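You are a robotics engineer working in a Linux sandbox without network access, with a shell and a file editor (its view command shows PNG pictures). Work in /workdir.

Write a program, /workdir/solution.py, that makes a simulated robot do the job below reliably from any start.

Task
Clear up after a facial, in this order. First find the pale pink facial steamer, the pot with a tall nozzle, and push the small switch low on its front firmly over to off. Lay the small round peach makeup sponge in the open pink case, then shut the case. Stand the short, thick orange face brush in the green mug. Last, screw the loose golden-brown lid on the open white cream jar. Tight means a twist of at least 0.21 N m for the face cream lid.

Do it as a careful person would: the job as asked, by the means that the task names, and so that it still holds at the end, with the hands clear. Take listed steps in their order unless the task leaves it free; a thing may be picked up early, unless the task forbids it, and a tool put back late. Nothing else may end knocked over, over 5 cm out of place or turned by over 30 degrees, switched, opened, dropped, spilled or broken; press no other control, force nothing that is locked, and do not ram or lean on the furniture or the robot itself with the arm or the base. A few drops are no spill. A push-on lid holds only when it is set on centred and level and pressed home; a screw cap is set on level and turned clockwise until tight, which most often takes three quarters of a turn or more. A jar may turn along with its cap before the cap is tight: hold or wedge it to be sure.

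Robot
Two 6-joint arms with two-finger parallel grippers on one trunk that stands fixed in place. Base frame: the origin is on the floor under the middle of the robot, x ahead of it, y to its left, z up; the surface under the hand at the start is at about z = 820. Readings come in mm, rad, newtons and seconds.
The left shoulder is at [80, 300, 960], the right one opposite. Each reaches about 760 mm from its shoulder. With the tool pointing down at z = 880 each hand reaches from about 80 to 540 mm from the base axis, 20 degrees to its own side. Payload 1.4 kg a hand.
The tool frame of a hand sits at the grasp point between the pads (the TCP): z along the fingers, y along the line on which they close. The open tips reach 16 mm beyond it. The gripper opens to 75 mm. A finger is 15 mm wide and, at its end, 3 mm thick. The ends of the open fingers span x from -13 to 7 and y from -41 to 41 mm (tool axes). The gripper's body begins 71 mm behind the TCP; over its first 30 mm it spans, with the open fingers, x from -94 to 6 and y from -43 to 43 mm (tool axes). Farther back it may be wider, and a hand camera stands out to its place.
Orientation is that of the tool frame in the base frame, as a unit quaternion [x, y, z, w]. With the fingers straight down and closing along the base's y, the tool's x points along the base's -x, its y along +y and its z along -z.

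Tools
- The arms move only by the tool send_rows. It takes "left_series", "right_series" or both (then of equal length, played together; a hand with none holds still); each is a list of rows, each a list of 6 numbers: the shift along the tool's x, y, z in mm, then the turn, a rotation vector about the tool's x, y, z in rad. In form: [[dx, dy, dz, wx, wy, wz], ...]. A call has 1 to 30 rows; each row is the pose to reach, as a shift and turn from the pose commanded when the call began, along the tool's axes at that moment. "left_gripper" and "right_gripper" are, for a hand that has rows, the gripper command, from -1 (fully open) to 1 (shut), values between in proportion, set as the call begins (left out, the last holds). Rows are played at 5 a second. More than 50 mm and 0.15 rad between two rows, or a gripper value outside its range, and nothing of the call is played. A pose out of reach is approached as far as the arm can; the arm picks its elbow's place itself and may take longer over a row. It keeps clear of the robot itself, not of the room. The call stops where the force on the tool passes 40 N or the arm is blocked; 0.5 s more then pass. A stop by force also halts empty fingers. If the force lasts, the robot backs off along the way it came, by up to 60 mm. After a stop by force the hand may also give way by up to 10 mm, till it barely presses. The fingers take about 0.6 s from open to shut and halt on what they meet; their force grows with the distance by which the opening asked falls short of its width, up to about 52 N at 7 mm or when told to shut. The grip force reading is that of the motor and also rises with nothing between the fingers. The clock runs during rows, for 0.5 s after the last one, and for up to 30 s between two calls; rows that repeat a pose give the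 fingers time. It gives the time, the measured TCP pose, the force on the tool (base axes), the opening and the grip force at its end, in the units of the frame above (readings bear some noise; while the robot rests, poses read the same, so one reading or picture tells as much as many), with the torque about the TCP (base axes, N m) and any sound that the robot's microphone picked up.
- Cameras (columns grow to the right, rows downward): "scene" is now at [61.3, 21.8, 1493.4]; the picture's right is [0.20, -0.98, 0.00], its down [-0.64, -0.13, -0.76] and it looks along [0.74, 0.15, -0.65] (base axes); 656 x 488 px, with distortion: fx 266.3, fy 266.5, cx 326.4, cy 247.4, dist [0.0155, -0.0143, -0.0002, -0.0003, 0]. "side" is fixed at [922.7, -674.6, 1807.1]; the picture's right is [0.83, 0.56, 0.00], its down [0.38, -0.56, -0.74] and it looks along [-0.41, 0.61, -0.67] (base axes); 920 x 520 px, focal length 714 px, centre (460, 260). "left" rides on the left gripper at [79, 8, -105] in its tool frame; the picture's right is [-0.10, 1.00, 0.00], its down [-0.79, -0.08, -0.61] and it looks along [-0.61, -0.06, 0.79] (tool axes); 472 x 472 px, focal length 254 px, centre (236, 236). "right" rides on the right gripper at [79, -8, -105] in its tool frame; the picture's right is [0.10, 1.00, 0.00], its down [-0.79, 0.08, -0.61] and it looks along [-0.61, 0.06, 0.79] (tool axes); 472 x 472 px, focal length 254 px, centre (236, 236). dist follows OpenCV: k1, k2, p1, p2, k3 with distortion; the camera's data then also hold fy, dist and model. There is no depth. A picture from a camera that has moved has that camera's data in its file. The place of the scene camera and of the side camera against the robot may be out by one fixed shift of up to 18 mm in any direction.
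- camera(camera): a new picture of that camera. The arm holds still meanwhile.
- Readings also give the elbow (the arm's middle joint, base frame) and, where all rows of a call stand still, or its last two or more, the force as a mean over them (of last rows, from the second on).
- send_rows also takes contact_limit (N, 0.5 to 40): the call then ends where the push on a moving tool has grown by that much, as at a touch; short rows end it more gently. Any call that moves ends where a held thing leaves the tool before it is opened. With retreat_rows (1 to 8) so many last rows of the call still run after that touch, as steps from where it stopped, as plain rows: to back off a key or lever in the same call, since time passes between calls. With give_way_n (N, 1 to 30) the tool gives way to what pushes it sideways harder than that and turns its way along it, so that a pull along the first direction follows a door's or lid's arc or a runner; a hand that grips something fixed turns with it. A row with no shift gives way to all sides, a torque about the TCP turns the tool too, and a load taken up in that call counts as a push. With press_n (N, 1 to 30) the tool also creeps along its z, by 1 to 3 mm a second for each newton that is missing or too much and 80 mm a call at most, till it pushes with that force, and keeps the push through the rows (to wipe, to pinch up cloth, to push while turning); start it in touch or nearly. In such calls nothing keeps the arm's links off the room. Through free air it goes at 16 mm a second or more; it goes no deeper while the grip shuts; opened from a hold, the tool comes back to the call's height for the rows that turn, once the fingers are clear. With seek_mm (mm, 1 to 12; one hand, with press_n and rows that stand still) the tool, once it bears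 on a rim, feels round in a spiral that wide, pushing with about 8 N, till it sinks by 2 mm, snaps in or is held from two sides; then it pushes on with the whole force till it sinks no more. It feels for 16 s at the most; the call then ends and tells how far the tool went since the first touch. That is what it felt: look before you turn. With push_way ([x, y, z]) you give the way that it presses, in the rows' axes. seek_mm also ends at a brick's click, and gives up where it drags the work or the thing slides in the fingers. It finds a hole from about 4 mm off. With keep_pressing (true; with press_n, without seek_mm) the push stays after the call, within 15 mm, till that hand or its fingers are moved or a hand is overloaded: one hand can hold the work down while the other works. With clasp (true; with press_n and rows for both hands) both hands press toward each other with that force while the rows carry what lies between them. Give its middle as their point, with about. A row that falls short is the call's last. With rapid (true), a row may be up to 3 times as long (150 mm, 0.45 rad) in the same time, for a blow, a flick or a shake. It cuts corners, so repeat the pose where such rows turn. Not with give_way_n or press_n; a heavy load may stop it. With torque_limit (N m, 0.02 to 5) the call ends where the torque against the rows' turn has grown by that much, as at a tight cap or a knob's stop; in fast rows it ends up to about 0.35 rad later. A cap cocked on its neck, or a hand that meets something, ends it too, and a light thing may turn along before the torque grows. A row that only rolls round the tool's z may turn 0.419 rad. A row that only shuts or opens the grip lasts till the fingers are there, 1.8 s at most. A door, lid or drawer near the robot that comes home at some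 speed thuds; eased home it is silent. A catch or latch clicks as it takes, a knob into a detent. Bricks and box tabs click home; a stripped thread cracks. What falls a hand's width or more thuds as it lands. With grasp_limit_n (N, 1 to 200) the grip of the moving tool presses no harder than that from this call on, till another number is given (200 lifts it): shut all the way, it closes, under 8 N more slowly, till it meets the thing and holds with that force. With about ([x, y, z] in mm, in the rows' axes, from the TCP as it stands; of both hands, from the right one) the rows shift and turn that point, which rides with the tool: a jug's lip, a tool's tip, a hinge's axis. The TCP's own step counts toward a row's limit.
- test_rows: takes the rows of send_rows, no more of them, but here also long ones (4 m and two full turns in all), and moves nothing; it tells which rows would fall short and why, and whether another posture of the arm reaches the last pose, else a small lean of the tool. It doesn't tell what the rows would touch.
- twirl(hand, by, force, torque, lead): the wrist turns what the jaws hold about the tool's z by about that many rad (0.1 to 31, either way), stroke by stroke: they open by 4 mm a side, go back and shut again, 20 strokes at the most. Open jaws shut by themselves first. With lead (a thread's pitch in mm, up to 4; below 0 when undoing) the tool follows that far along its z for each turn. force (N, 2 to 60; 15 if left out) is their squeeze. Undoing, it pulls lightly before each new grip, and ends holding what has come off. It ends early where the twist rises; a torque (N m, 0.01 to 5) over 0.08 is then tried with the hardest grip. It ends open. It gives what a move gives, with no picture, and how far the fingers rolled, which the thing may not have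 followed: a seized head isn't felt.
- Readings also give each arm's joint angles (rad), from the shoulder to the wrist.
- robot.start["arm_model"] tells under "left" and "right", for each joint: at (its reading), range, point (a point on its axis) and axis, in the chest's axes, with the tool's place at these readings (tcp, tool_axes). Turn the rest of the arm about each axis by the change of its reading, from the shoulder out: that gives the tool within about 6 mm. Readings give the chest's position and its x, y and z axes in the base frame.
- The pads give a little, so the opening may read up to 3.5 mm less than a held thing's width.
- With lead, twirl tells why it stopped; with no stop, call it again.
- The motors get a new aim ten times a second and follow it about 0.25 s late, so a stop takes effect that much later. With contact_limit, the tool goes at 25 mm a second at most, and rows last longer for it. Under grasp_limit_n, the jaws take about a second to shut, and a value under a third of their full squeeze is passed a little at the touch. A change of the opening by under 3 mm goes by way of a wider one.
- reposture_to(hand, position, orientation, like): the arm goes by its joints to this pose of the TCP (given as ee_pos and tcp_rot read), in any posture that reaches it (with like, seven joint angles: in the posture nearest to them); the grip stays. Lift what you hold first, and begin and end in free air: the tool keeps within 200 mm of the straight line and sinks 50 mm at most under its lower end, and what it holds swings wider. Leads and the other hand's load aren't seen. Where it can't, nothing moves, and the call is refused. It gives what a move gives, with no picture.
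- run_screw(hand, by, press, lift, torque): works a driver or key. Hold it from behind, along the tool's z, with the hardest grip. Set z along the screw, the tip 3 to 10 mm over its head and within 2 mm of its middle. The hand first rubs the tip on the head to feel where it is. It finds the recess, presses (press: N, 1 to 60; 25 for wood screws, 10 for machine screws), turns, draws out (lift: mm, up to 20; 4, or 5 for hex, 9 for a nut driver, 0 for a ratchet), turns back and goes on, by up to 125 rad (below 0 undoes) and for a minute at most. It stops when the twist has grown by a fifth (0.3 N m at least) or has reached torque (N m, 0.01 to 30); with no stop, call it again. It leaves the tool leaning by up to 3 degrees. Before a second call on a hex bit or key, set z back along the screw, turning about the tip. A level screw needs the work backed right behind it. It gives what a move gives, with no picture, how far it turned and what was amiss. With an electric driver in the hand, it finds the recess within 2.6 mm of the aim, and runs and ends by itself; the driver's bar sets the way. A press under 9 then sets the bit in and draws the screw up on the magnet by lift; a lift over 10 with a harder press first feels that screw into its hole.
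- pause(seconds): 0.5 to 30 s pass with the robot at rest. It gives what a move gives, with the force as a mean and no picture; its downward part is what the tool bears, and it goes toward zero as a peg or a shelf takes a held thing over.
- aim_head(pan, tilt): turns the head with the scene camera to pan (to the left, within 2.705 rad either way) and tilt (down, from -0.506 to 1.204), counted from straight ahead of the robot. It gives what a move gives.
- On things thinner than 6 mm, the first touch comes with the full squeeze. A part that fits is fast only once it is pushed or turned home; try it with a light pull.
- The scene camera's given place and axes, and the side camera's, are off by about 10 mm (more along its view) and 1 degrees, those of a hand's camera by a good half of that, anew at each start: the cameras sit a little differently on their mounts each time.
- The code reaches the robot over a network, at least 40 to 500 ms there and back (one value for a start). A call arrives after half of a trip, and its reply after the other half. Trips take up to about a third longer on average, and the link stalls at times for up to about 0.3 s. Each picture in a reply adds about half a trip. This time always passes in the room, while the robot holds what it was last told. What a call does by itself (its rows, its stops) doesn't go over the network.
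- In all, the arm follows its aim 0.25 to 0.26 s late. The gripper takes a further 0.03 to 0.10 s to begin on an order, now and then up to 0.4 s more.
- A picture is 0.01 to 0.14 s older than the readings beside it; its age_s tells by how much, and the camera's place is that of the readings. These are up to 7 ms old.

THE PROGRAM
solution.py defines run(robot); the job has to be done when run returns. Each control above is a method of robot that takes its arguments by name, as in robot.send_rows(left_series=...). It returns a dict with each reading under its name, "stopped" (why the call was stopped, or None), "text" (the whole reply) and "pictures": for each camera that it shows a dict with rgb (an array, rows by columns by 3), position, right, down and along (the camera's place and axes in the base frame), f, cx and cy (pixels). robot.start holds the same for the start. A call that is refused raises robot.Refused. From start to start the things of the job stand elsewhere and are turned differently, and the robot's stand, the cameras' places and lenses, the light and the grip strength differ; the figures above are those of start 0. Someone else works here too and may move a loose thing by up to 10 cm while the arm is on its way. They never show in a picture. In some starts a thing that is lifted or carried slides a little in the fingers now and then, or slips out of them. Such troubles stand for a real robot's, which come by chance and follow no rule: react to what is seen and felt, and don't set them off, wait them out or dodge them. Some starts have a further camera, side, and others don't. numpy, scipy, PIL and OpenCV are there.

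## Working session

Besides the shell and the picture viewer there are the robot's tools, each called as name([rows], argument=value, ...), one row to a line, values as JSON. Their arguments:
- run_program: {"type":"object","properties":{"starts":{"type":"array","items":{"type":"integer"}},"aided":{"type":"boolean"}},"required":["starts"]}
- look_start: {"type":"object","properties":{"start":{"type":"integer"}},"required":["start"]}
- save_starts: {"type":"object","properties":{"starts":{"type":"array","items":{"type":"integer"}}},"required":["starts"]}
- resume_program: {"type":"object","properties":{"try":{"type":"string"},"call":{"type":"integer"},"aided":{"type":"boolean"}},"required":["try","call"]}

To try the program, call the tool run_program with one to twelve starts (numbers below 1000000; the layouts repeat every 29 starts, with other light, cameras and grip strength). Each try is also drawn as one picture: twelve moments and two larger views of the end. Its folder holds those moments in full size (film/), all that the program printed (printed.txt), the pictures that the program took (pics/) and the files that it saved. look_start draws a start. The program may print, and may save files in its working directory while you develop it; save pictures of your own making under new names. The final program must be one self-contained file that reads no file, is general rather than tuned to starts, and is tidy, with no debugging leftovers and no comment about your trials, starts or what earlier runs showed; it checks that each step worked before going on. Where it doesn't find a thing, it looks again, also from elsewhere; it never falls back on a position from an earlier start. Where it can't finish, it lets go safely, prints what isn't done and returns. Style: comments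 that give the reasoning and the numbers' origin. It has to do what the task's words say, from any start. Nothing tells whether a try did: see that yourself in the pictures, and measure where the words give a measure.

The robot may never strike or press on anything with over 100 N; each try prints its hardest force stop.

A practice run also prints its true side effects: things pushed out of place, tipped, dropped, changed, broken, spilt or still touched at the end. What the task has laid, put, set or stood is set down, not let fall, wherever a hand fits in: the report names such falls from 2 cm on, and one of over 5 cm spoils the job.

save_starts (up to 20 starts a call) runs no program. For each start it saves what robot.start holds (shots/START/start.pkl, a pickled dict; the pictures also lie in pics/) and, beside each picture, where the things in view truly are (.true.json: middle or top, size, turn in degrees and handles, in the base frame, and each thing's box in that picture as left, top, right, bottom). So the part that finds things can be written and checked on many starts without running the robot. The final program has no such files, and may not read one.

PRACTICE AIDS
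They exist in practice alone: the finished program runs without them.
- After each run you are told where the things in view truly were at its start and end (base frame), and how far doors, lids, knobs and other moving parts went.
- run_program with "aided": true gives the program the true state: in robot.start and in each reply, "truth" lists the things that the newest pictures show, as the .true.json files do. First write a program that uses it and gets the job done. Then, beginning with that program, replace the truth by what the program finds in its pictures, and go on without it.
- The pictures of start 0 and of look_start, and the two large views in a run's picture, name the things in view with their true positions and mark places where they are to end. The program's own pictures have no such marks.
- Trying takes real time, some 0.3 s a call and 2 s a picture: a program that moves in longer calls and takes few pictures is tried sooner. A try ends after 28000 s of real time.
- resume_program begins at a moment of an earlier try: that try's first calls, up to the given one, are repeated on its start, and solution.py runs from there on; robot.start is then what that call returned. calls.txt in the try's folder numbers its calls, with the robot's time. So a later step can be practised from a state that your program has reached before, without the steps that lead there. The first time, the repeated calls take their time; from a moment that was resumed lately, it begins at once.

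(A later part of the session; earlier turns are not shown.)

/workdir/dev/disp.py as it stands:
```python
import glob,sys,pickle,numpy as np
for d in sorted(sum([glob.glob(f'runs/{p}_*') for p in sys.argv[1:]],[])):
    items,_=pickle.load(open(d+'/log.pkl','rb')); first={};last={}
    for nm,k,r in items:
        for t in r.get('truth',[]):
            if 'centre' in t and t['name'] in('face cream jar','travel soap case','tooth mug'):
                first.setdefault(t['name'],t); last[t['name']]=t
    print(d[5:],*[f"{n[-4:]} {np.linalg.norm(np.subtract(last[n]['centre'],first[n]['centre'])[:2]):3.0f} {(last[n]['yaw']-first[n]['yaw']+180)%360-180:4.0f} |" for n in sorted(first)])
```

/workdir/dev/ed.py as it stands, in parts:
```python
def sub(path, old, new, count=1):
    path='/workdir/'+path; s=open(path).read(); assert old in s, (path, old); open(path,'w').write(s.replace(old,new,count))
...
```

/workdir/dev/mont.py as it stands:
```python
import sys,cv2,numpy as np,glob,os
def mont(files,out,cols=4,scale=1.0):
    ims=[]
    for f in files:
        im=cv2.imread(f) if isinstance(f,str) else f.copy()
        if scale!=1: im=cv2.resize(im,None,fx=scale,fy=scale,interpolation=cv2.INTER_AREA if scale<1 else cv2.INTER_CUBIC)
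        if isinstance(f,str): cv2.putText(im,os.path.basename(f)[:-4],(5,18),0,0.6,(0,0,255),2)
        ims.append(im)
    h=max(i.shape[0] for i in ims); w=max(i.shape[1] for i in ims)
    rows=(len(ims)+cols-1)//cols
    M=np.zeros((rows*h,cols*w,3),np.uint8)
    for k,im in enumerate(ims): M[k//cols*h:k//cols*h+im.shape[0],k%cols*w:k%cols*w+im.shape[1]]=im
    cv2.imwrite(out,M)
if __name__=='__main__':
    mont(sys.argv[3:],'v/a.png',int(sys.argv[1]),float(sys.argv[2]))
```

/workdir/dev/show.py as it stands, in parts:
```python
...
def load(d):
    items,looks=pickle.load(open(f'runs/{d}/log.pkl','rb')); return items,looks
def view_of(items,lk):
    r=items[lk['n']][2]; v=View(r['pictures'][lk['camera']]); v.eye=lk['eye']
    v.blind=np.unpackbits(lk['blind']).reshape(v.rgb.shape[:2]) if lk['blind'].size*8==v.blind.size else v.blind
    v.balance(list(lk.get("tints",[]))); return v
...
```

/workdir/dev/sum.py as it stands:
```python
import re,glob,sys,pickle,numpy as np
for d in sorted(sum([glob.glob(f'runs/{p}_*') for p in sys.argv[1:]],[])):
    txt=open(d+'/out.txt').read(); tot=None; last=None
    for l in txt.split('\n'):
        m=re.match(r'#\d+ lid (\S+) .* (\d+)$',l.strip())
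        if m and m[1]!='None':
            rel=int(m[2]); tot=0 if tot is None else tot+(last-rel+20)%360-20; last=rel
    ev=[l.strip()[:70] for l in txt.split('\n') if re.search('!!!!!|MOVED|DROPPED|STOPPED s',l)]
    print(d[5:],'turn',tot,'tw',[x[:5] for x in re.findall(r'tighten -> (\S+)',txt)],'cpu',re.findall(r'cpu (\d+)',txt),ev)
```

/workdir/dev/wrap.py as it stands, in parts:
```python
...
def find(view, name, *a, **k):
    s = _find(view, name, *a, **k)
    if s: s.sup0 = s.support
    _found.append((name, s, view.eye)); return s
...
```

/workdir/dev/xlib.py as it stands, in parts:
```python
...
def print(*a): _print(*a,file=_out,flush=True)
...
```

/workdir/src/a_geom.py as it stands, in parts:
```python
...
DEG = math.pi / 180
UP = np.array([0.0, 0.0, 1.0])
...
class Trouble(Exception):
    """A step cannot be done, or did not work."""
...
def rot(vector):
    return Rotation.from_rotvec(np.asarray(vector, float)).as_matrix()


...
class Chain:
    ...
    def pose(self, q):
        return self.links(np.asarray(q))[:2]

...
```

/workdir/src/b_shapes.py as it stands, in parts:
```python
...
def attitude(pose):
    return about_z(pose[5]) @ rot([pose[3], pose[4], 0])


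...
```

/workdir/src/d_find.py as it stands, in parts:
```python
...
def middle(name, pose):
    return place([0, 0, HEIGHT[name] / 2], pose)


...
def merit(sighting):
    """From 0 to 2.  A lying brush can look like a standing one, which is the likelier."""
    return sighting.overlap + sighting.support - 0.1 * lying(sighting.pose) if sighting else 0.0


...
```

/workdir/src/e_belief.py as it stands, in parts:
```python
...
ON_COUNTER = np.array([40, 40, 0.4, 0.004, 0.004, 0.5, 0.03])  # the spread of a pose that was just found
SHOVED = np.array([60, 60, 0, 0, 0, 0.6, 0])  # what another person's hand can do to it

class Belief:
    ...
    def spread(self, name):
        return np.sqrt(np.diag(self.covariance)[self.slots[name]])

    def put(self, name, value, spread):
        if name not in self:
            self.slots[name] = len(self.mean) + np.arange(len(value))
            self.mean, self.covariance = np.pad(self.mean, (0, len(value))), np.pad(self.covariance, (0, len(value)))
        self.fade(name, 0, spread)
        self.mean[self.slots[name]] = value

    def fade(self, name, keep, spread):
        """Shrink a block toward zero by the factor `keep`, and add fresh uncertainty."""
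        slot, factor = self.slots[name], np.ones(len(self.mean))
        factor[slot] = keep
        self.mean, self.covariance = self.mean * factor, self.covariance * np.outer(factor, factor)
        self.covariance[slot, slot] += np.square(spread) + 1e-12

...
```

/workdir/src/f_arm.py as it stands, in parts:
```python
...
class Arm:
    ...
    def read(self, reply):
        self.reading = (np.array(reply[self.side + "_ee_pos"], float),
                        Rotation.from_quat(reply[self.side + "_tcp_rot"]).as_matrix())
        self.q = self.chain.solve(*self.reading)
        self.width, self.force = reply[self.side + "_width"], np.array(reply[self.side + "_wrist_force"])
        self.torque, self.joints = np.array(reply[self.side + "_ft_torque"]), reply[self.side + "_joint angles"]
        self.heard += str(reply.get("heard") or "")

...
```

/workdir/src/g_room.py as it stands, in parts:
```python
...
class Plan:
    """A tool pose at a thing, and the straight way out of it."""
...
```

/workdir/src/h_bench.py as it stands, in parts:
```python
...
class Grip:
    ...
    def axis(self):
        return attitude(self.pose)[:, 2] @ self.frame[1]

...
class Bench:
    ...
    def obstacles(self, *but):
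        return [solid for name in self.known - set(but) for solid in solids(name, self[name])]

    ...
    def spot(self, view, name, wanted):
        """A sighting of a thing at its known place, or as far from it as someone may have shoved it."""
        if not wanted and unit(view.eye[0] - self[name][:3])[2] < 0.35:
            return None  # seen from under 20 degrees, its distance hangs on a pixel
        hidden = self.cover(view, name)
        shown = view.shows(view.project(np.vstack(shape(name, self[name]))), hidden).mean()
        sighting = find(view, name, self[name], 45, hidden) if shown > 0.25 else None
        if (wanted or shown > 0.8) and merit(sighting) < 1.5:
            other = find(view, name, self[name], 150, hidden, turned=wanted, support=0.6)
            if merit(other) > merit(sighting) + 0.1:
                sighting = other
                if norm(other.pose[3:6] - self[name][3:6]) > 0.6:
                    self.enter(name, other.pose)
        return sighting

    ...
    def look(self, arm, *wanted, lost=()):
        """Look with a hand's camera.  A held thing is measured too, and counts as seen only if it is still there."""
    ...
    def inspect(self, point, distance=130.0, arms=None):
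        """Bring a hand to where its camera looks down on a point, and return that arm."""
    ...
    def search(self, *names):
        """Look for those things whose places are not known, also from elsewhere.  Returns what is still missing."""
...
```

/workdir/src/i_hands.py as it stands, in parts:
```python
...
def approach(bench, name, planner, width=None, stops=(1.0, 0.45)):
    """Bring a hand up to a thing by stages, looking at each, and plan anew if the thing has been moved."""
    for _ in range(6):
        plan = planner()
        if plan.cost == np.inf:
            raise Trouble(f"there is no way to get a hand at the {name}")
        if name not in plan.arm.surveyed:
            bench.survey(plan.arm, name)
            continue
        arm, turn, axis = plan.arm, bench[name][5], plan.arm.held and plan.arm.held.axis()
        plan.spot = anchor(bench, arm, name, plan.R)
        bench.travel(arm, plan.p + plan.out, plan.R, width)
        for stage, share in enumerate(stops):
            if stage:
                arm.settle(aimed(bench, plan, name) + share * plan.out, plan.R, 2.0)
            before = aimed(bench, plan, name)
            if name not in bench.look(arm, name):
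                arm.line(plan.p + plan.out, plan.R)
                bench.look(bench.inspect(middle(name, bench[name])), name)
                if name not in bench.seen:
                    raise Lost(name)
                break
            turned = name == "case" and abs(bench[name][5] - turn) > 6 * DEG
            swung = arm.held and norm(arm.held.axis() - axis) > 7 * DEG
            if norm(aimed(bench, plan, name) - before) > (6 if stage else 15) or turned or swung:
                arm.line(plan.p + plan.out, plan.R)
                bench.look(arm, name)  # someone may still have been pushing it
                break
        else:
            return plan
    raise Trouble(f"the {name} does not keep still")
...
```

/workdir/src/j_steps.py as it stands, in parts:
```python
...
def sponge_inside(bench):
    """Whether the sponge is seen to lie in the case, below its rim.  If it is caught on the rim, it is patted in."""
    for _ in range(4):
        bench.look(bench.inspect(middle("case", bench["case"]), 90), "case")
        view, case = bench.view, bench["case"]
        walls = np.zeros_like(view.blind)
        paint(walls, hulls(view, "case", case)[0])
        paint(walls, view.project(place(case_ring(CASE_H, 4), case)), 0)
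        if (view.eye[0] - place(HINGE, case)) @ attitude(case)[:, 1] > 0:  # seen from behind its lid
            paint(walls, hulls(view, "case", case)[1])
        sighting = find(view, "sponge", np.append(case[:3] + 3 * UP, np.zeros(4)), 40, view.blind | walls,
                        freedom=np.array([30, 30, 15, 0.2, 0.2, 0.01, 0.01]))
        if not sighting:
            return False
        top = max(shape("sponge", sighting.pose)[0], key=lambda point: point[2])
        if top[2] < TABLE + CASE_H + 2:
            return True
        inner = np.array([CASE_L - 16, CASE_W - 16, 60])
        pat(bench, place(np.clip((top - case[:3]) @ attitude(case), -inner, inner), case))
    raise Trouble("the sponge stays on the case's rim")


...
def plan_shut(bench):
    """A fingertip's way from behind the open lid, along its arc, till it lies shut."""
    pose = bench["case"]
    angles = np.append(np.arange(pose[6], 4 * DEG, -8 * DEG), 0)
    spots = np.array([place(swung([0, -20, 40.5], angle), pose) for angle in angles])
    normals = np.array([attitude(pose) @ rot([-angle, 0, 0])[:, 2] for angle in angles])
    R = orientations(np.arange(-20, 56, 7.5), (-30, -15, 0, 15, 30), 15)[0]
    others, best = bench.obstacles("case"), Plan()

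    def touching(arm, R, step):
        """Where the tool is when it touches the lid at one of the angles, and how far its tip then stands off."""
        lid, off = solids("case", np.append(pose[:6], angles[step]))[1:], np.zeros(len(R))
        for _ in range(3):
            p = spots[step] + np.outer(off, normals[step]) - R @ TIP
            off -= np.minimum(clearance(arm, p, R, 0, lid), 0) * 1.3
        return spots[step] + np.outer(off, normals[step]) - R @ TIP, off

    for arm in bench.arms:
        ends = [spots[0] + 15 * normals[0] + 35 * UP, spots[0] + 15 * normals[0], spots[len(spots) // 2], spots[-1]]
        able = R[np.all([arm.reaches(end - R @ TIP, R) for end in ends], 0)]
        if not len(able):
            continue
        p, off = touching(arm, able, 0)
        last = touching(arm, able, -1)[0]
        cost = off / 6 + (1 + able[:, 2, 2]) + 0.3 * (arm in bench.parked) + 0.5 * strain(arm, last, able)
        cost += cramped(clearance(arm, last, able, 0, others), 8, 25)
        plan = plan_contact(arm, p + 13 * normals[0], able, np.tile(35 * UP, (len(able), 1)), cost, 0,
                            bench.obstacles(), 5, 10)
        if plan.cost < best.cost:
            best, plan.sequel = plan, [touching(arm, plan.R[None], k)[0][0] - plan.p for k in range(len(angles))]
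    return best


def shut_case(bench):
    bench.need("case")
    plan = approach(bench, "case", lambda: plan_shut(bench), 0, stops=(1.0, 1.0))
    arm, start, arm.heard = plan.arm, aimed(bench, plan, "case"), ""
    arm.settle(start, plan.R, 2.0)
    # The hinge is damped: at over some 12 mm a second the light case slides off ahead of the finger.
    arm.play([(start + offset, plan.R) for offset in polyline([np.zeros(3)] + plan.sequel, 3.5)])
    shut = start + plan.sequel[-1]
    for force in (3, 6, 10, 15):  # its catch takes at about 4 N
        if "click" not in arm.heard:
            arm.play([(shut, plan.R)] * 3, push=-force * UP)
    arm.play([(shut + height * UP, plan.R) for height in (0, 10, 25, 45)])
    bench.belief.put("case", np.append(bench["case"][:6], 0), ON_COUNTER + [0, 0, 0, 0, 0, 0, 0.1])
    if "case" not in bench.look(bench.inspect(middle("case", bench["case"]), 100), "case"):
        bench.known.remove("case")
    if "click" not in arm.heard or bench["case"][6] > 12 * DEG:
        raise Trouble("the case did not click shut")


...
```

```bash
cd /workdir; python3 dev/sum.py 039 | cut -c1-200; python3 dev/disp.py 039; sed -n '/===== shut_case/,$p' runs/039_start225/out.txt | head -50 | cut -c1-220; cat dev/case.py; cat dev/show.py
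```

```text
039_start218 turn 180 tw ['0.320'] cpu ['18'] []
039_start219 turn 181 tw ['0.35'] cpu ['14'] ["MOVED ['lid', 'sponge']", "DROPPED ['jar']", "MOVED ['lid', 'sponge']"]
039_start220 turn 180 tw ['0.32'] cpu ['15'] []
039_start221 turn 180 tw ['0.32'] cpu ['16'] []
039_start222 turn 179 tw ['0.335'] cpu ['14'] []
039_start223 turn 175 tw ['0.300'] cpu ['23'] ["DROPPED ['jar']"]
039_start224 turn 180 tw ['0.31'] cpu ['19'] []
039_start225 turn None tw [] cpu ['45'] ["MOVED ['case']", "MOVED ['case']", "MOVED ['switch']", "!!!!! #97 Trouble('the case did not click shut') ['shut_case']", "MOVED ['case']", "MOVED ['case']", "
039_start226 turn 180 tw ['0.295'] cpu ['22'] ["DROPPED ['jar']", "DROPPED ['jar']"]
039_start227 turn 179 tw ['0.300'] cpu ['13'] []
039_start228 turn 179 tw ['0.315'] cpu ['18'] []
039_start229 turn 178 tw ['0.290'] cpu ['13'] []
039_start218  jar   3   -4 |  mug   0    0 | case   2    0 |
039_start219  jar   8    9 |  mug   0    0 | case   1    0 |
039_start220  jar   5   -1 |  mug   0    0 | case   2    0 |
039_start221  jar   5   -6 |  mug   0    0 | case   1    0 |
039_start222  jar  10    4 |  mug   0    0 | case   2   -1 |
039_start223  jar   3   -6 |  mug   0    0 | case   2    0 |
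039_start224  jar  15   10 |  mug   0    0 | case   1    0 |
039_start225  jar   0    0 |  mug   0    0 | case   3   -2 |
039_start226  jar   2    0 |  mug   0    0 | case   2    1 |
039_start227  jar   9   -4 |  mug   0    0 | case   3    0 |
039_start228  jar   4    9 |  mug   0    0 | case   1    0 |
039_start229  jar   6    8 |  mug   0    0 | case   2    0 |
===== shut_case #72
#72 travel right [ 502.4  -95.1 1017.4] q [ 19.  57.  43.  -6.   2. -85.] lean 20
#72 travel left [ 359.9  300.1 1030. ] q [ 0. 84. 73. -0. -0. -0.] lean 12
    MOVED ['case']
#77 look right ('case',) sponge:0.92/0.76 case:0.84/0.95/72.1
#77 travel right [ 533.5 -197.9  955.1] q [  4.  65.  73. -43.  17. -31.] lean 38
    MOVED ['case']
#79 look right ('case',) case:0.99/0.96/45.3 switch:- switch:-
    MOVED ['switch']
#81 look right ('case',) case:0.96/0.77/11.3 switch:- switch:0.88/0.74/70.4
#81 travel right [ 564.1 -153.7  954.4] q [  9.  57.  62. -41.  14. -35.] lean 38
#83 look right ('case',) case:0.96/0.84/3.3 switch:0.91/0.74/8.3
#85 settle 2x [ 560.9 -153.   954.6] err [0.1 0.2 1.6] [ 0.  -0.2 -0.1] F [ 5.1  0.7 -1.4]
#86 look right ('case',) case:0.94/0.85/2.3 switch:0.89/0.73/1.4
#88 settle 2x [ 559.1 -154.6  919.7] err [ 0.2 -1.  -0.9] [-0.2  0.   0. ] F [-2.9  0.   0.2]
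#91 push [-0. -0. -3.] lag [ -9.7  -5.2 -13.1] tip [594.2 -79.8 851.4] ([728.0, 166.0, 836.0], -9.0)
#92 push [-0. -0. -6.] lag [-17.4  -8.9 -27.8] tip [585.9 -83.8 836.3] ([728.0, 166.0, 836.0], -9.0)
#93 push [ -0.  -0. -10.] lag [-21.  -11.7 -33.2] tip [582.1 -86.8 830.8] ([728.0, 166.0, 836.0], -9.0)
#94 push [ -0.  -0. -15.] lag [-23.7 -13.3 -37. ] tip [579.3 -88.5 826.9] ([728.0, 166.0, 836.0], -9.0)
#95 travel right [ 548.9 -110.1  937. ] q [ 21.  50.  49. -29.  -0.  -0.] lean 30
#97 look right ('case',) case:0.87/0.70/22.5
!!!!! #97 Trouble('the case did not click shut') ['shut_case']
#98 travel right [579.7 -64.2 924.8] q [ 30.  45.  47. -32.  -5.  77.] lean 30
#100 look right ('case',) case:- case:- switch:0.93/0.94/33.0
#101 travel right [ 517.9 -107.   963.2] q [ 23.  57.  55. -27.  -0.  -0.] lean 30
#103 look right ('case',) case:0.86/0.75/14.0 lid:0.97/1.00/2.1
#103 travel right [574.9 -54.1 925.1] q [ 31.  44.  47. -32.  -6.  76.] lean 30
    MOVED ['case']
#105 look right ('case',) case:0.80/0.42/19.9 case:- switch:0.93/0.94/20.2
#107 look right ('case',) case:- case:- switch:0.92/0.75/3.6
#107 travel right [562.4 -66.7 925.1] q [ 33.  43.  44. -28. -14.  61.] lean 30
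#109 look right ('case',) case:- case:-
#110 travel right [ 501.4 -109.4  963.3] q [ 23.  61.  61. -30.  -0.  -0.] lean 30
#112 look right ('case',) case:0.88/0.90/13.0 lid:0.97/1.00/0.2 switch:-
#112 travel right [572.2 -59.5 925.1] q [ 31.  46.  49. -33.  -6.  76.] lean 30
    MOVED ['case']
#114 look right ('case',) case:0.81/0.56/12.6 case:- switch:0.88/0.69/1.6
#119 settle 5x [563.3 -68.4 925.1] err [-0.6 -0.3 -1. ] [ 0.1  0.2 -0.1] F [ 0.6  0.8 -0.6]
#120 look right ('case',) case:- case:- switch:0.93/0.81/3.5
#121 travel right [ 502.6 -107.8  963.4] q [ 23.  61.  60. -29.  -0.  -0.] lean 30
#123 look right ('case',) case:0.88/0.87/10.6 lid:0.97/1.00/0.1 switch:-
#123 travel right [572.4 -60.2 925.1] q [ 31.  46.  49. -33.  -5.  76.] lean 30
    MOVED ['lid']
#125 look right ('case',) case:- case:- lid:0.84/0.98/12.7 switch:0.92/0.78/1.4
#126 travel right [ 510.7 -101.1  963.4] q [ 24.  58.  56. -28.  -0.  -0.] lean 30
#128 look right ('case',) case:0.88/0.86/0.5 lid:0.97/1.00/13.0 switch:-
#128 travel right [572.2 -60.7 925.2] q [ 31.  46.  49. -33.  -5.  76.] lean 30
#130 look right ('case',) case:0.81/0.58/1.7 case:- lid:0.84/1.00/5.0 switch:0.93/0.81/13.9
#132 settle 2x [573.9 -60.2 925.2] err [-1.  -0.3 -0.5] [-0.3  0.2 -0. ] F [-1.2 -0.1 -1.7]
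#133 look right ('case',) case:- case:- switch:0.93/0.81/0.7
from lib import *
import glob
for d in sorted(sum([glob.glob(f'runs/{p}*') for p in sys.argv[1:]],[])):
    items,looks=pickle.load(open(d+'/log.pkl','rb')); txt=open(d+'/out.txt').read()
    import re
    a=int(re.search(r'shut_case #(\d+)',txt)[1]); b=int(re.search(r'stand_brush #(\d+)',txt)[1])
    c0=None;row=[]
    for n,(nm,k,r) in enumerate(items[:b+1]):
        T={t['name']:t for t in r.get('truth',[]) if 'top' not in t}
        if 'travel soap case' not in T: continue
        c=np.array(T['travel soap case']['centre']); 
        if c0 is None: c0=c; last=(0,100)
        now=(round(float(norm((c-c0)[:2]))),round(T['travel soap case lid']['now']) if 'travel soap case lid' in T else -1)
        if now!=last: row.append((n-a,*now)); last=now
        if nm=='send_rows' and len(k.get('left_series',k.get('right_series')))>13 and n>a and now[1]<90 and 'ax' not in locals():
            side='left' if 'left_series' in k else 'right'; R=Rotation.from_quat(r[side+'_tcp_rot']).as_matrix(); A=about_z(np.radians(T['travel soap case']['yaw']))
            ax=(side,(A.T@R[:,2]).round(2),(A.T@R[:,0]).round(2))
    print(d[5:],row,locals().pop('ax',None)); globals().pop('ax',None)
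from lib import *
def load(d):
    items,looks=pickle.load(open(f'runs/{d}/log.pkl','rb')); return items,looks
def view_of(items,lk):
    r=items[lk['n']][2]; v=View(r['pictures'][lk['camera']]); v.eye=lk['eye']
    v.blind=np.unpackbits(lk['blind']).reshape(v.rgb.shape[:2]) if lk['blind'].size*8==v.blind.size else v.blind
    v.balance(list(lk.get("tints",[]))); return v
if __name__=='__main__':
    items,looks=load(sys.argv[1]); ims=[]
    for lk in looks:
        if str(lk['n']) in sys.argv[3:] or len(sys.argv)==3:
            v=view_of(items,lk); n=sys.argv[2]
            if n=='all': im=draw(v,[Fake(k,p) for k,p in lk['belief'].items() if ((np.vstack(shape(k,p))-v.eye[0])@v.eye[1][:,2]).min()>10],1)
            else:
                if n not in lk['belief'] or not v.shows(v.project(middle(n,lk['belief'][n])),v.blind*0): continue
                s=Fake(n,lk['belief'][n])
                for f in lk['found']:
                    if f[0]==n and f[1] is not None: s.pixels=f[4]; s.weight=np.ones(len(f[4]))
                im=crop(v,s,380,14)
            cv2.putText(im,str(lk['n']),(5,18),0,.6,(0,0,255),2); ims.append(im)
    mont(ims,'v/a.png',4)
```

View /workdir/runs/039_start225/film.png

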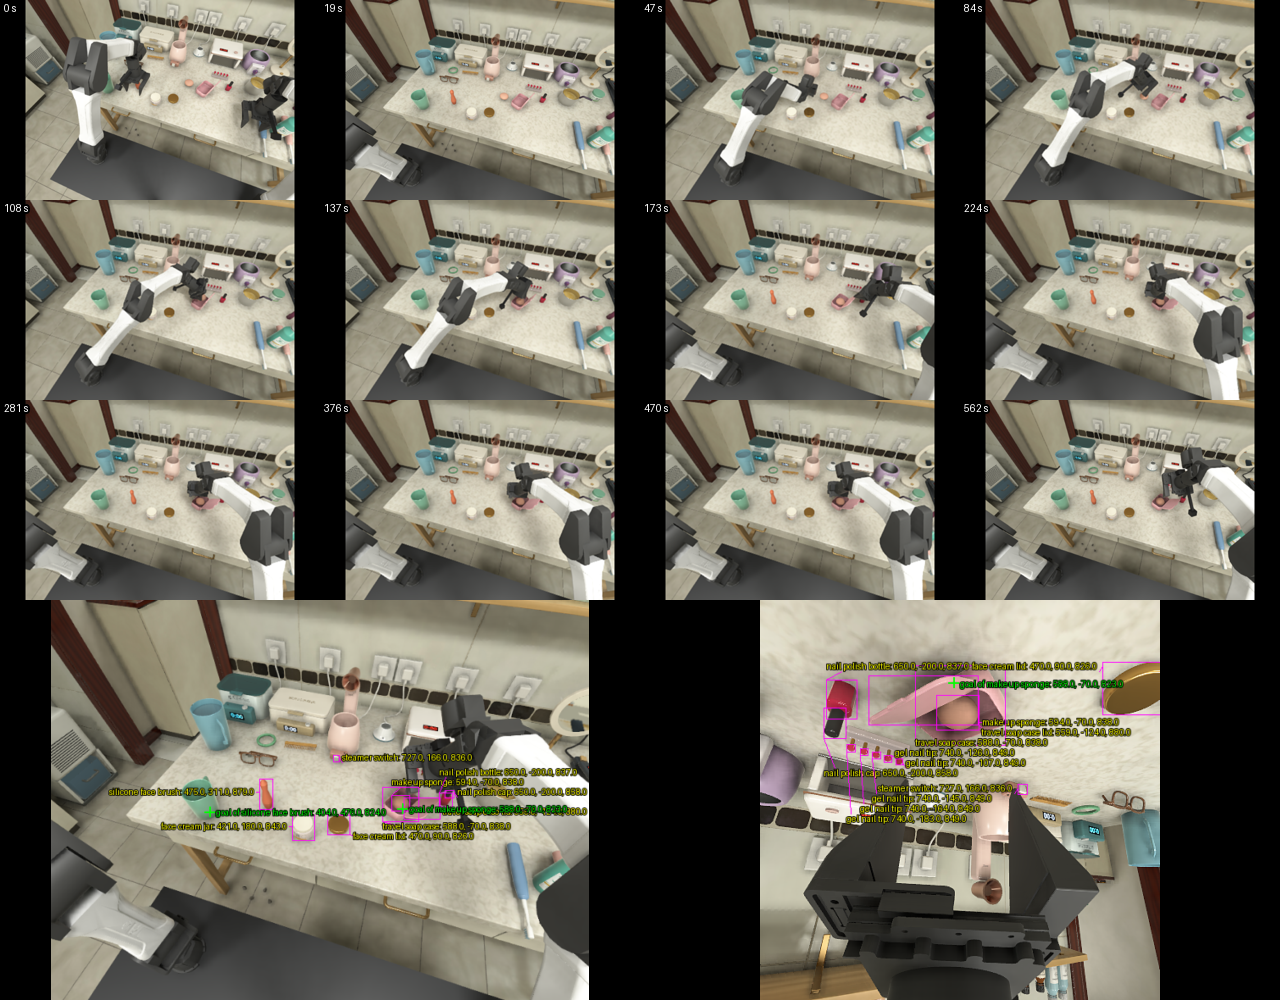

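```bash
cd /workdir && sed -n '/===== stow_sponge/,/===== shut_case/p' runs/039_start225/out.txt | cut -c1-200; python3 - <<'P'
import sys; sys.path.insert(0,'dev')
from show import *
items,looks=load('039_start225'); last=None
for n,(nm,k,r) in enumerate(items[:100]):
    T={t['name']:t for t in r.get('truth',[]) if 'top' not in t}
    if 'travel soap case lid' in T:
        now=(round(T['travel soap case lid']['now']), T.get('travel soap case',{}).get('centre'))
        if now!=last: print(n,nm,now); last=now
for lk in looks:
    if 60<lk['n']<106: print(lk['n'],lk['camera'],lk['belief']['case'][:3].round(),np.degrees(lk['belief']['case'][3:]).round(), lk['eye'][0].round())
P
python3 dev/show.py 039_start225 case 69 70 71 72 77 79 81 83 86 97 100 103 105
```

```text
===== stow_sponge #37
#37 travel left [572.7  56.  895.7] q [-24.  42.  45. -38.  -9. -13.] lean 35
#39 look left ('sponge',) switch:0.94/0.86/0.3 case:0.99/0.79/0.8 sponge:0.98/1.00/0.5
#40 settle 1x [582.9  47.1 865.5] err [-1.8  0.4  0.3] [-0.1  0.  -0. ] F [-5.6  3.9 -0.2]
#41 look left ('sponge',) case:0.99/0.89/0.3 sponge:0.98/1.00/0.1
#46 settle 5x [588.5  42.5 849.1] err [ 0.9 -0.3  1.9] [-0.1 -0.2  0.1] F [ 0.3 -0.9  2.3]
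#49 settle 3x [591.2  40.2 840.8] err [-0.4  0.3  0.2] [ 0.   0.1 -0.1] F [ 6.4 -2.6 -0.1]
#51 travel left [573.1 -52.3 897.2] q [-26.  30.  30. -39. -43. -53.] lean 55
#53 look left ('case',) sponge:0.93/0.53 case:0.98/0.71/5.5
    held [ 3.3 -0.  10.9] [-34.8   0.5] w 39.5
#56 settle 3x [574.2 -57.7 894.1] err [-0.6 -0.1  0.7] [-0.   0.2  0.2] F [-0.8  0.7 -3.1]
#57 look left ('case',) sponge:0.92/0.49 case:0.98/0.68/0.3
    held [ 3.3 -0.  10.9] [-34.8   0.5] w 39.5
#60 settle 3x [574.4 -57.6 881.8] err [0.7 0.3 0.2] [ 0.  -0.2  0.1] F [ 3.2 -1.6  2.2]
#61 settle 1x [574.4 -57.6 866.3] err [0.7 0.6 0.1] [0.  0.  0.1] F [ 1.6 -0.4  1.2]
#63 travel left [508.  -16.6 949.7] q [-38.  55.  59. -44.   2. -28.] lean 40
#65 look left ('case',) case:0.86/0.77/0.4
#65 travel left [563.7 -72.5 907.3] q [-32.  39.  47. -58. -16.   6.] lean 52
#68 settle 2x [563.7 -72.5 874.3] err [-0.3 -0.5 -0.8] [ 0.1  0.1 -0. ] F [-0.8  0.9 -1.9]
#69 push [-0. -0. -4.] lag [ -8.9   4.2 -11.6] tip [562.1 -77.9 840.3] ([728.0, 166.0, 836.0], -9.0)
#70 travel left [508.1 -17.  949.7] q [-38.  55.  59. -44.   2. -28.] lean 40
#72 look left ('case',) sponge:0.89/0.60 case:0.88/0.85/8.7
    sponge_inside -> True
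===== shut_case #72
0 start (100, None)
5 send_rows (100, [589.0, -67.0, 838.0])
7 send_rows (100, None)
14 send_rows (100, [589.0, -67.0, 838.0])
66 send_rows (110, [589.0, -67.0, 838.0])
71 send_rows (113, [588.0, -68.0, 838.0])
73 send_rows (113, None)
76 send_rows (113, [588.0, -68.0, 838.0])
87 send_rows (115, [588.0, -68.0, 838.0])
88 send_rows (120, [588.0, -67.0, 838.0])
91 send_rows (128, [588.0, -67.0, 838.0])
92 send_rows (140, [588.0, -68.0, 838.0])
93 send_rows (140, [586.0, -71.0, 839.0])
94 send_rows (140, [585.0, -73.0, 839.0])
95 send_rows (140, [588.0, -70.0, 838.0])
65 left [576. -65. 820.] [ -0.  -0. 154.  99.] [442.  86. 984.]
72 left [568. -65. 820.] [  0.  -0. 153. 101.] [440.  85. 984.]
77 right [ 570. -137.  820.] [  0.  -0. 153. 101.] [ 414.  -57. 1104.]
79 right [ 599. -102.  820.] [  0.  -0. 151. 102.] [ 424. -195. 1027.]
81 right [600. -91. 820.] [  0.  -0. 154. 103.] [ 420. -195. 1016.]
83 right [597. -90. 820.] [ -0.  -1. 152. 103.] [ 449. -154. 1017.]
86 right [595. -92. 820.] [ -0.  -1. 152. 104.] [ 443. -152. 1020.]
97 right [577. -78. 821.] [ -0.  -1. 151.  -4.] [ 432. -142.  994.]
100 right [578. -82. 821.] [ -0.  -1. 150.  -4.] [ 541. -164. 1017.]
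103 right [573. -69. 821.] [ -0.  -1. 151.  -3.] [ 393. -137. 1016.]
105 right [560. -84. 821.] [ -0.  -0. 153.  -3.] [ 545. -159. 1025.]
```

View /workdir/v/a.png

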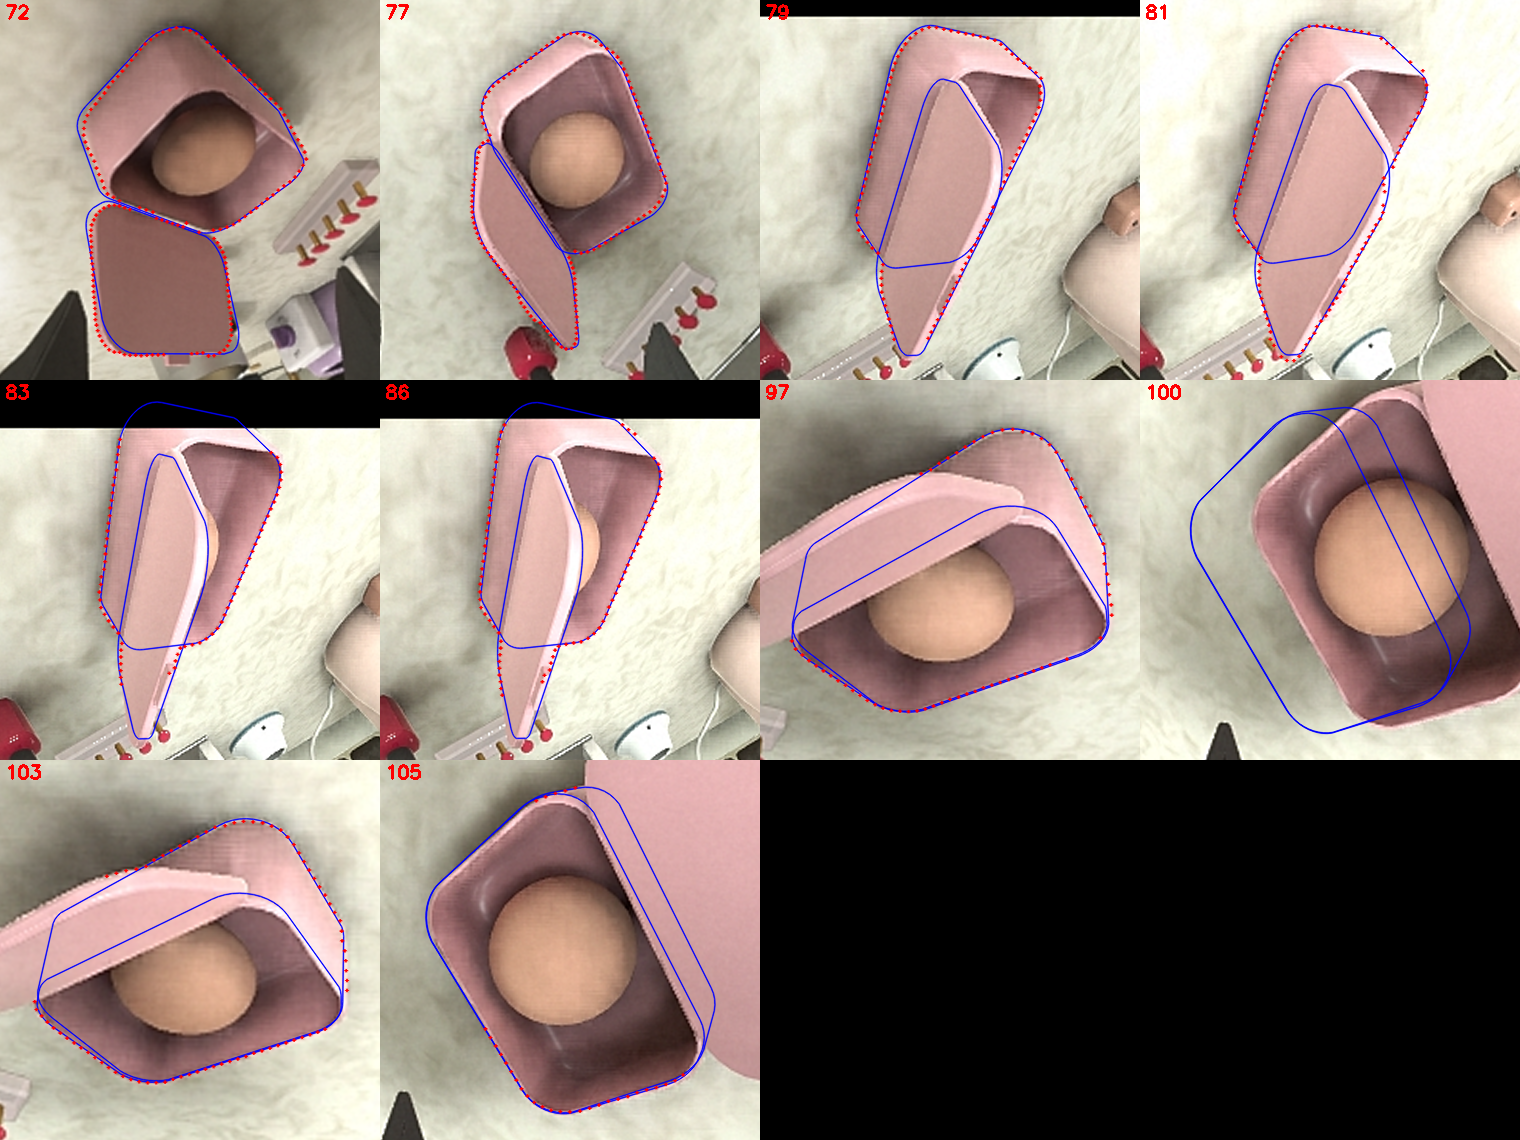

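```bash
cd /workdir && python3 - <<'P'
import sys; sys.path.insert(0,'dev')
from show import *
items,looks=load('039_start225'); last=None
for n,(nm,k,r) in enumerate(items[:75]):
    T={t['name']:t for t in r.get('truth',[]) if 'top' not in t}
    if 'makeup sponge' in T and n>58: print(n,T['makeup sponge']['centre'],T['makeup sponge'].get('tilt'))
P
grep -l "lag.*tip" runs/0{24,25,26,39}*/out.txt | while read f; do sed -n '/===== stow_sponge/,/===== shut_case/p' $f | grep -q push && echo $f; done; cat dev/lib.py; cat dev/plan1.py | head -30
```

```text
59 [588.0, -72.0, 877.0] None
60 [588.0, -72.0, 873.0] None
61 [588.0, -72.0, 858.0] None
62 [590.0, -75.0, 841.0] None
63 [590.0, -75.0, 841.0] None
64 [590.0, -75.0, 841.0] None
65 [590.0, -75.0, 841.0] None
66 [590.0, -73.0, 839.0] None
67 [591.0, -73.0, 838.0] None
68 [591.0, -73.0, 838.0] None
69 [587.0, -71.0, 838.0] None
70 [594.0, -71.0, 838.0] None
71 [593.0, -72.0, 838.0] None
72 [593.0, -72.0, 838.0] None
73 [593.0, -72.0, 838.0] None
74 [593.0, -72.0, 838.0] None
runs/039_start225/out.txt
import pickle,sys,glob,json,time,os
sys.path.insert(0,'/workdir/dev'); sys.path.insert(0,'/workdir')
from mont import mont
for _f in sorted(glob.glob('/workdir/src/[a-y]_*.py')): exec(compile(open(_f).read(),_f,'exec'))
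np.set_printoptions(suppress=True,precision=2,linewidth=200)
def poses_of(T):
    """true poses from a list of truth entries"""
    D={}
    for t in T: D[t['name']+('_top' if 'top' in t else '')]=t
    P={}
    for k,n in(('makeup sponge','sponge'),('silicone face brush','brush'),('face cream lid','lid'),('face cream jar','jar')):
        if k in D: P[n]=standing(*D[k]['centre'][:2])
    if 'tooth mug' in D: t=D['tooth mug']; P['mug']=standing(*(np.array(t['centre'])-17.5*heading(t['yaw']*DEG))[:2],t['yaw']*DEG)
    if 'mint mug_top' in D: P['mug']=standing(*D['mint mug_top']['top'][:2],D['mint mug_top']['yaw']*DEG)
    if 'travel soap case lid' in D:
        t=D['travel soap case lid']; ax=np.array(t['axis']); yaw=math.atan2(-ax[1],-ax[0])
        c=np.array(t['pivot'])-34*heading(yaw+math.pi/2); P['case']=standing(c[0],c[1],yaw,t['now']*DEG)
    for k in('travel soap case','travel soap case_top'):
        if k in D and 'case' in P: t=D[k]; P['case'][:2]=t.get('centre',t.get('top'))[:2]
    if 'steamer switch' in D:
        t=D['steamer switch']; P['switch']=standing(*t['pivot'][:2],0,t['now']*DEG)
    return P
def start_truth(i):
    T=[]
    for j in (i%29,i%29+29):
        for f in glob.glob(f'/workdir/shots/{j}/pics/*.true.json'): T+=json.load(open(f))['things']
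    P=poses_of(T); P.setdefault('mug',standing(450,520)); P.setdefault('lid',standing(P['sponge'][0]-140,P['sponge'][1]+60))
    return P
def draw(view,items,scale=2,box=None):
    im=cv2.resize(view.rgb[...,::-1].astype(np.uint8),None,fx=scale,fy=scale,interpolation=cv2.INTER_CUBIC)
    for s in items:
        if s is None: continue
        for h in hulls(view,s.name,s.pose): cv2.polylines(im,[(((h+.5)*scale-.5)*16).astype(np.int32)],True,(255,0,0),1,cv2.LINE_AA,4)
        if hasattr(s,'pixels') and scale>2:
            for p,w in zip(s.pixels,s.weight):
                if w>.3: cv2.circle(im,tuple((((p+.5)*scale-.5)*16).astype(int).tolist()),16,(0,0,255),-1,cv2.LINE_AA,4)
    if box is not None: im=im[max(0,int(box[1]*scale)):int(box[3]*scale),max(0,int(box[0]*scale)):int(box[2]*scale)]
    return im
def crop(view,s,out=380,pad=10):
    r=np.vstack(hulls(view,s.name,s.pose)); c=(r.min(0)+r.max(0))/2; h=(r.max(0)-r.min(0)).max()/2+pad; k=out/(2*h)
    M=np.float32([[k,0,out/2-k*c[0]],[0,k,out/2-k*c[1]]])
    im=cv2.warpAffine(view.rgb[...,::-1].astype(np.uint8),M,(out,out),flags=cv2.INTER_CUBIC)
    f=lambda p:((np.asarray(p)-c)*k+out/2)*16
    for hh in hulls(view,s.name,s.pose): cv2.polylines(im,[f(hh).astype(np.int32)],True,(255,0,0),1,cv2.LINE_AA,4)
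    if hasattr(s,'pixels'):
        for p,w in zip(s.pixels,s.weight):
            if w>.3: cv2.circle(im,tuple(f(p).astype(int).tolist()),20,(0,0,255),-1,cv2.LINE_AA,4)
    return im
class Fake:
    def __init__(s,name,pose): s.name=name; s.pose=pose
from lib import *
class Rob:
    def __init__(s,start): s.start=start
def setup(i):
    st=pickle.load(open(f'shots/{i}/start.pkl','rb')); B=Belief(); return {h:Arm(Rob(st),h,B) for h in('left','right')},start_truth(i)
def obst(T,skip=()): return [s for n in T if n not in skip for s in solids(n,T[n])]
if __name__=='__main__':
  for i in range(29):
    arms,T=setup(i); out=f'{i:2d} '
    # switch
    az,le,ro=(a*DEG for a in grid(np.arange(-45,46,7.5),np.arange(35,71,4),np.r_[-115:-59:8,60:116:8]))
    R=tool_axes(az,le,ro); tip=place([-5,0,10.5],T['switch']); p=tip-R@[0,0,16]; best=[]
    for h,a in arms.items():
        k=np.flatnonzero(a.reaches(p+[4,0,0],R))
        if not len(k): continue
        g=clearance(a,p[k],R[k],0,obst(T,('switch',)),floor=TABLE-4); c=strain(a,p[k],R[k])+cramped(g,5,16)+3*(1-R[k,0,2])+2*abs(R[k,2,0]); j=c.argmin()
        best.append((c[j],h,np.degrees([az[k[j]],le[k[j]],ro[k[j]]]).round(),g[j].round(),a.chain.solve(p[k[j]],R[k[j]])[1].round()))
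    b=min(best,key=lambda b:b[0]) if best else None
    out+=f'sw {b[0]:.1f} {b[1][0]} {b[2]} gap {b[3]} spare {b[4]}' if b else 'sw none'
    # sponge
    best=[]; c0=middle('sponge',T['sponge']); Rp,lp,tp=orientations(np.arange(0,56,5),(0,)); Rq,lq,tq=orientations(np.arange(-40,56,5),(-24,-12,0,12,24)); t0=time.time()
    for h,a in arms.items():
        p=c0+[0,0,1]-Rp@[0,0,9]; k=np.flatnonzero(a.reaches(p,Rp)&a.reaches(p+[0,0,40]-Rp@[0,0,20],Rp))
        if not len(k): continue
        c=strain(a,p[k],Rp[k])+cramped(clearance(a,p[k],Rp[k],70,obst(T,('sponge',))),1,4)+3*abs(tp[k])
        for fall in (2,10,18):
          cq=place([0,0,3+14+fall],T['case']); q=cq+[0,0,1]-Rq@[0,0,9]; m=np.flatnonzero(a.reaches(q,Rq)&a.reaches(q+[0,0,40]-Rq@[0,0,20],Rq))
          if not len(m): continue
          g=clearance(a,q[m],Rq[m],58,obst(T,('sponge',))); d=strain(a,q[m],Rq[m])+cramped(g,1.5,7)+fall/10
          tilt=np.arccos(np.clip(Rp[k][:,2]@Rq[m][:,2].T,-1,1)); tot=c[:,None]+d[None]+(tilt/(20*DEG))**2
```

```bash
cd /workdir && python3 - <<'P'
import sys; sys.path.insert(0,'dev')
from ed import *
sub('src/e_belief.py','SHOVED = np.array([60, 60, 0, 0, 0, 0.6, 0])  # what another person\'s hand can do to it',
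 'SHOVED = np.array([60, 60, 0, 0, 0, 0.6, 0.3])  # what another person\'s hand can do to it\nGRAZED = np.array([2, 2, 0, 0, 0, 0.02, 0.1])  # what a finger that works close by can do to it')
sub('src/h_bench.py','''        sighting = find(view, name, self[name], 45, hidden) if shown > 0.25 else None
''','''        hinges = self[name][6:]
        if name == "case" and self.belief.spread(name)[6] > 0.5:  # its lid may stand anywhere within its travel
            hinges = np.arange(0, 141, 28) * DEG
        sighting = max((find(view, name, np.append(self[name][:6], hinge), 45, hidden)
                        for hinge in hinges if shown > 0.25), key=merit, default=None)
''')
sub('src/i_hands.py','arm, turn, axis = plan.arm, bench[name][5], plan.arm.held and plan.arm.held.axis()','arm, angles, axis = plan.arm, bench[name][5:], plan.arm.held and plan.arm.held.axis()')
sub('src/i_hands.py','abs(bench[name][5] - turn) > 6 * DEG','abs(bench[name][5:] - angles).max() > 6 * DEG')
sub('src/j_steps.py','''    for _ in range(4):
        bench.look(bench.inspect(middle("case", bench["case"]), 90), "case")''','''    for _ in range(4):
        bench.belief.fade("case", 1, GRAZED)
        bench.look(bench.inspect(middle("case", bench["case"]), 90), "case")''')
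sub('src/j_steps.py','''    others, best = bench.obstacles("case"), Plan()
''','''    out = 35 * attitude(pose) @ rot([-max(pose[6] - 90 * DEG, 0), 0, 0])[:, 2]  # up along a lid that leans back
    others, best = bench.obstacles("case"), Plan()
''')
sub('src/j_steps.py','spots[0] + 15 * normals[0] + 35 * UP,','spots[0] + 15 * normals[0] + out,')
sub('src/j_steps.py','''able, np.tile(35 * UP, (len(able), 1)), cost, 0,
                            bench.obstacles(), 5, 10)''','''able, np.tile(out, (len(able), 1)), cost, 0,
                            bench.obstacles(), 5, 10)''')
sub('src/j_steps.py','''    bench.belief.put("case", np.append(bench["case"][:6], 0), ON_COUNTER + [0, 0, 0, 0, 0, 0, 0.1])
    if "case" not in bench.look(bench.inspect(middle("case", bench["case"]), 100), "case"):
        bench.known.remove("case")
    if "click" not in arm.heard or bench["case"][6] > 12 * DEG:
        raise Trouble("the case did not click shut")''','''    bench.belief.put("case", np.append(bench["case"][:6], 0), ON_COUNTER + [0, 0, 0, 0, 0, 0, 1])
    if "case" not in bench.look(bench.inspect(middle("case", bench["case"]), 100), "case"):
        bench.known.remove("case")
    caught = "click" in arm.heard or len(plan.sequel) == 1  # a lid that was found shut has clicked before
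    if not caught or bench["case"][6] > 12 * DEG:
        raise Trouble("the case did not click shut")''')
P
cat > dev/hinge.py <<'P'
from show import *
import re
for d in sorted(sum([glob.glob(f'runs/{p}*') for p in sys.argv[1:]],[])):
    items,looks=load(d[5:]); txt=open(d+'/out.txt').read()
    m=re.search(r'stand_brush #(\d+)',txt) or re.search(r'!!!!! #(\d+) Trouble..the case did',txt); n=int(m[1])
    lk=[l for l in looks if l['n']==n][0]; v=view_of(items,lk); t=time.time()
    S=[find(v,'case',np.append(lk['belief']['case'][:6],h),45,v.blind) for h in np.arange(0,141,28)*DEG]
    print(d[5:],' '.join(f'{s.pose[6]/DEG:.0f}:{merit(s):.2f}' if s else '-' for s in S),f'{time.time()-t:.1f}s')
P
python3 dev/hinge.py 024 025 026 039
```

```text
024_start19 0:1.93 25:1.63 55:1.49 84:1.28 109:1.25 136:1.27 0.3s
024_start45 1:1.65 27:1.27 59:1.24 84:1.28 108:1.32 137:1.21 0.3s
024_start71 2:1.92 26:1.41 56:1.31 85:1.38 113:1.53 133:1.40 0.3s
024_start72 1:1.84 26:1.41 57:1.30 84:1.31 112:1.31 139:1.09 0.3s
024_start75 1:1.99 27:1.66 56:1.35 85:1.24 112:1.17 145:1.19 0.3s
024_start76 0:1.99 26:1.71 52:1.51 91:1.30 104:1.28 147:1.26 0.4s
025_start109 1:1.93 26:1.41 56:1.30 83:1.35 108:1.50 140:1.41 0.3s
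025_start23 -0:1.98 26:1.66 54:1.49 84:1.34 112:1.26 140:1.21 0.3s
025_start78 0:1.93 1:1.93 56:1.40 84:1.61 112:1.62 - 0.3s
025_start79 0:1.91 24:1.63 54:1.43 84:1.43 104:1.31 141:1.16 0.3s
025_start82 1:1.93 - 61:1.59 84:1.61 116:1.56 - 0.3s
025_start83 1:1.94 26:1.42 56:1.36 85:1.41 112:1.60 133:1.55 0.3s
025_start84 0:1.93 23:1.59 56:1.52 84:1.58 112:1.31 140:1.08 0.3s
025_start88 1:1.87 25:1.38 54:1.23 84:1.21 112:1.34 140:1.40 0.3s
026_start200 1:1.92 10:1.61 63:1.47 85:1.55 110:1.56 140:1.18 0.3s
026_start201 0:1.93 28:1.44 56:1.34 85:1.58 112:1.57 140:1.12 0.3s
026_start202 1:1.91 26:1.45 59:1.35 84:1.39 112:1.39 140:1.23 0.3s
026_start203 0:1.98 23:1.69 54:1.49 84:1.31 112:1.24 140:1.21 0.3s
026_start204 1:1.90 28:1.36 54:1.26 90:1.27 113:1.38 140:1.39 0.3s
026_start205 0:1.93 18:1.58 58:1.50 84:1.68 112:1.54 140:1.08 0.3s
026_start206 0:1.99 27:1.70 54:1.55 84:1.30 115:1.23 132:1.19 0.3s
026_start207 0:1.91 31:1.62 50:1.56 83:1.48 112:1.26 140:1.14 0.3s
026_start208 1:1.94 25:1.44 58:1.33 86:1.38 112:1.48 140:1.17 0.3s
026_start209 1:1.94 10:1.65 56:1.39 85:1.46 111:1.40 140:1.11 0.3s
026_start210 1:1.86 25:1.48 54:1.35 84:1.21 112:1.14 140:1.07 0.3s
026_start211 1:1.95 10:1.63 53:1.37 84:1.42 112:1.32 140:1.08 0.3s
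039_start218 1:1.99 26:1.67 56:1.37 84:1.26 112:1.18 140:1.18 0.3s
039_start219 1:1.84 28:1.46 54:1.35 82:1.43 - 140:1.21 0.3s
039_start220 1:1.99 26:1.68 56:1.35 - 112:1.17 142:1.19 0.3s
039_start221 -0:1.99 26:1.73 56:1.42 84:1.31 101:1.31 141:1.23 0.3s
039_start222 0:1.94 22:1.70 55:1.50 84:1.29 108:1.31 136:1.26 0.3s
039_start223 0:1.86 - 65:1.45 84:1.52 114:1.54 - 0.3s
039_start224 0:1.95 25:1.58 54:1.47 84:1.42 104:1.32 134:1.17 0.3s
039_start225 -4:1.62 - - - 113:1.41 139:1.82 0.3s
039_start226 -0:1.96 24:1.68 55:1.50 84:1.31 112:1.21 140:1.18 0.3s
039_start227 1:1.93 8:1.60 56:1.39 84:1.55 112:1.64 - 0.3s
039_start228 1:1.92 26:1.42 56:1.33 91:1.49 112:1.57 - 0.3s
039_start229 0:1.93 24:1.59 56:1.55 84:1.65 112:1.33 140:1.09 0.3s
```

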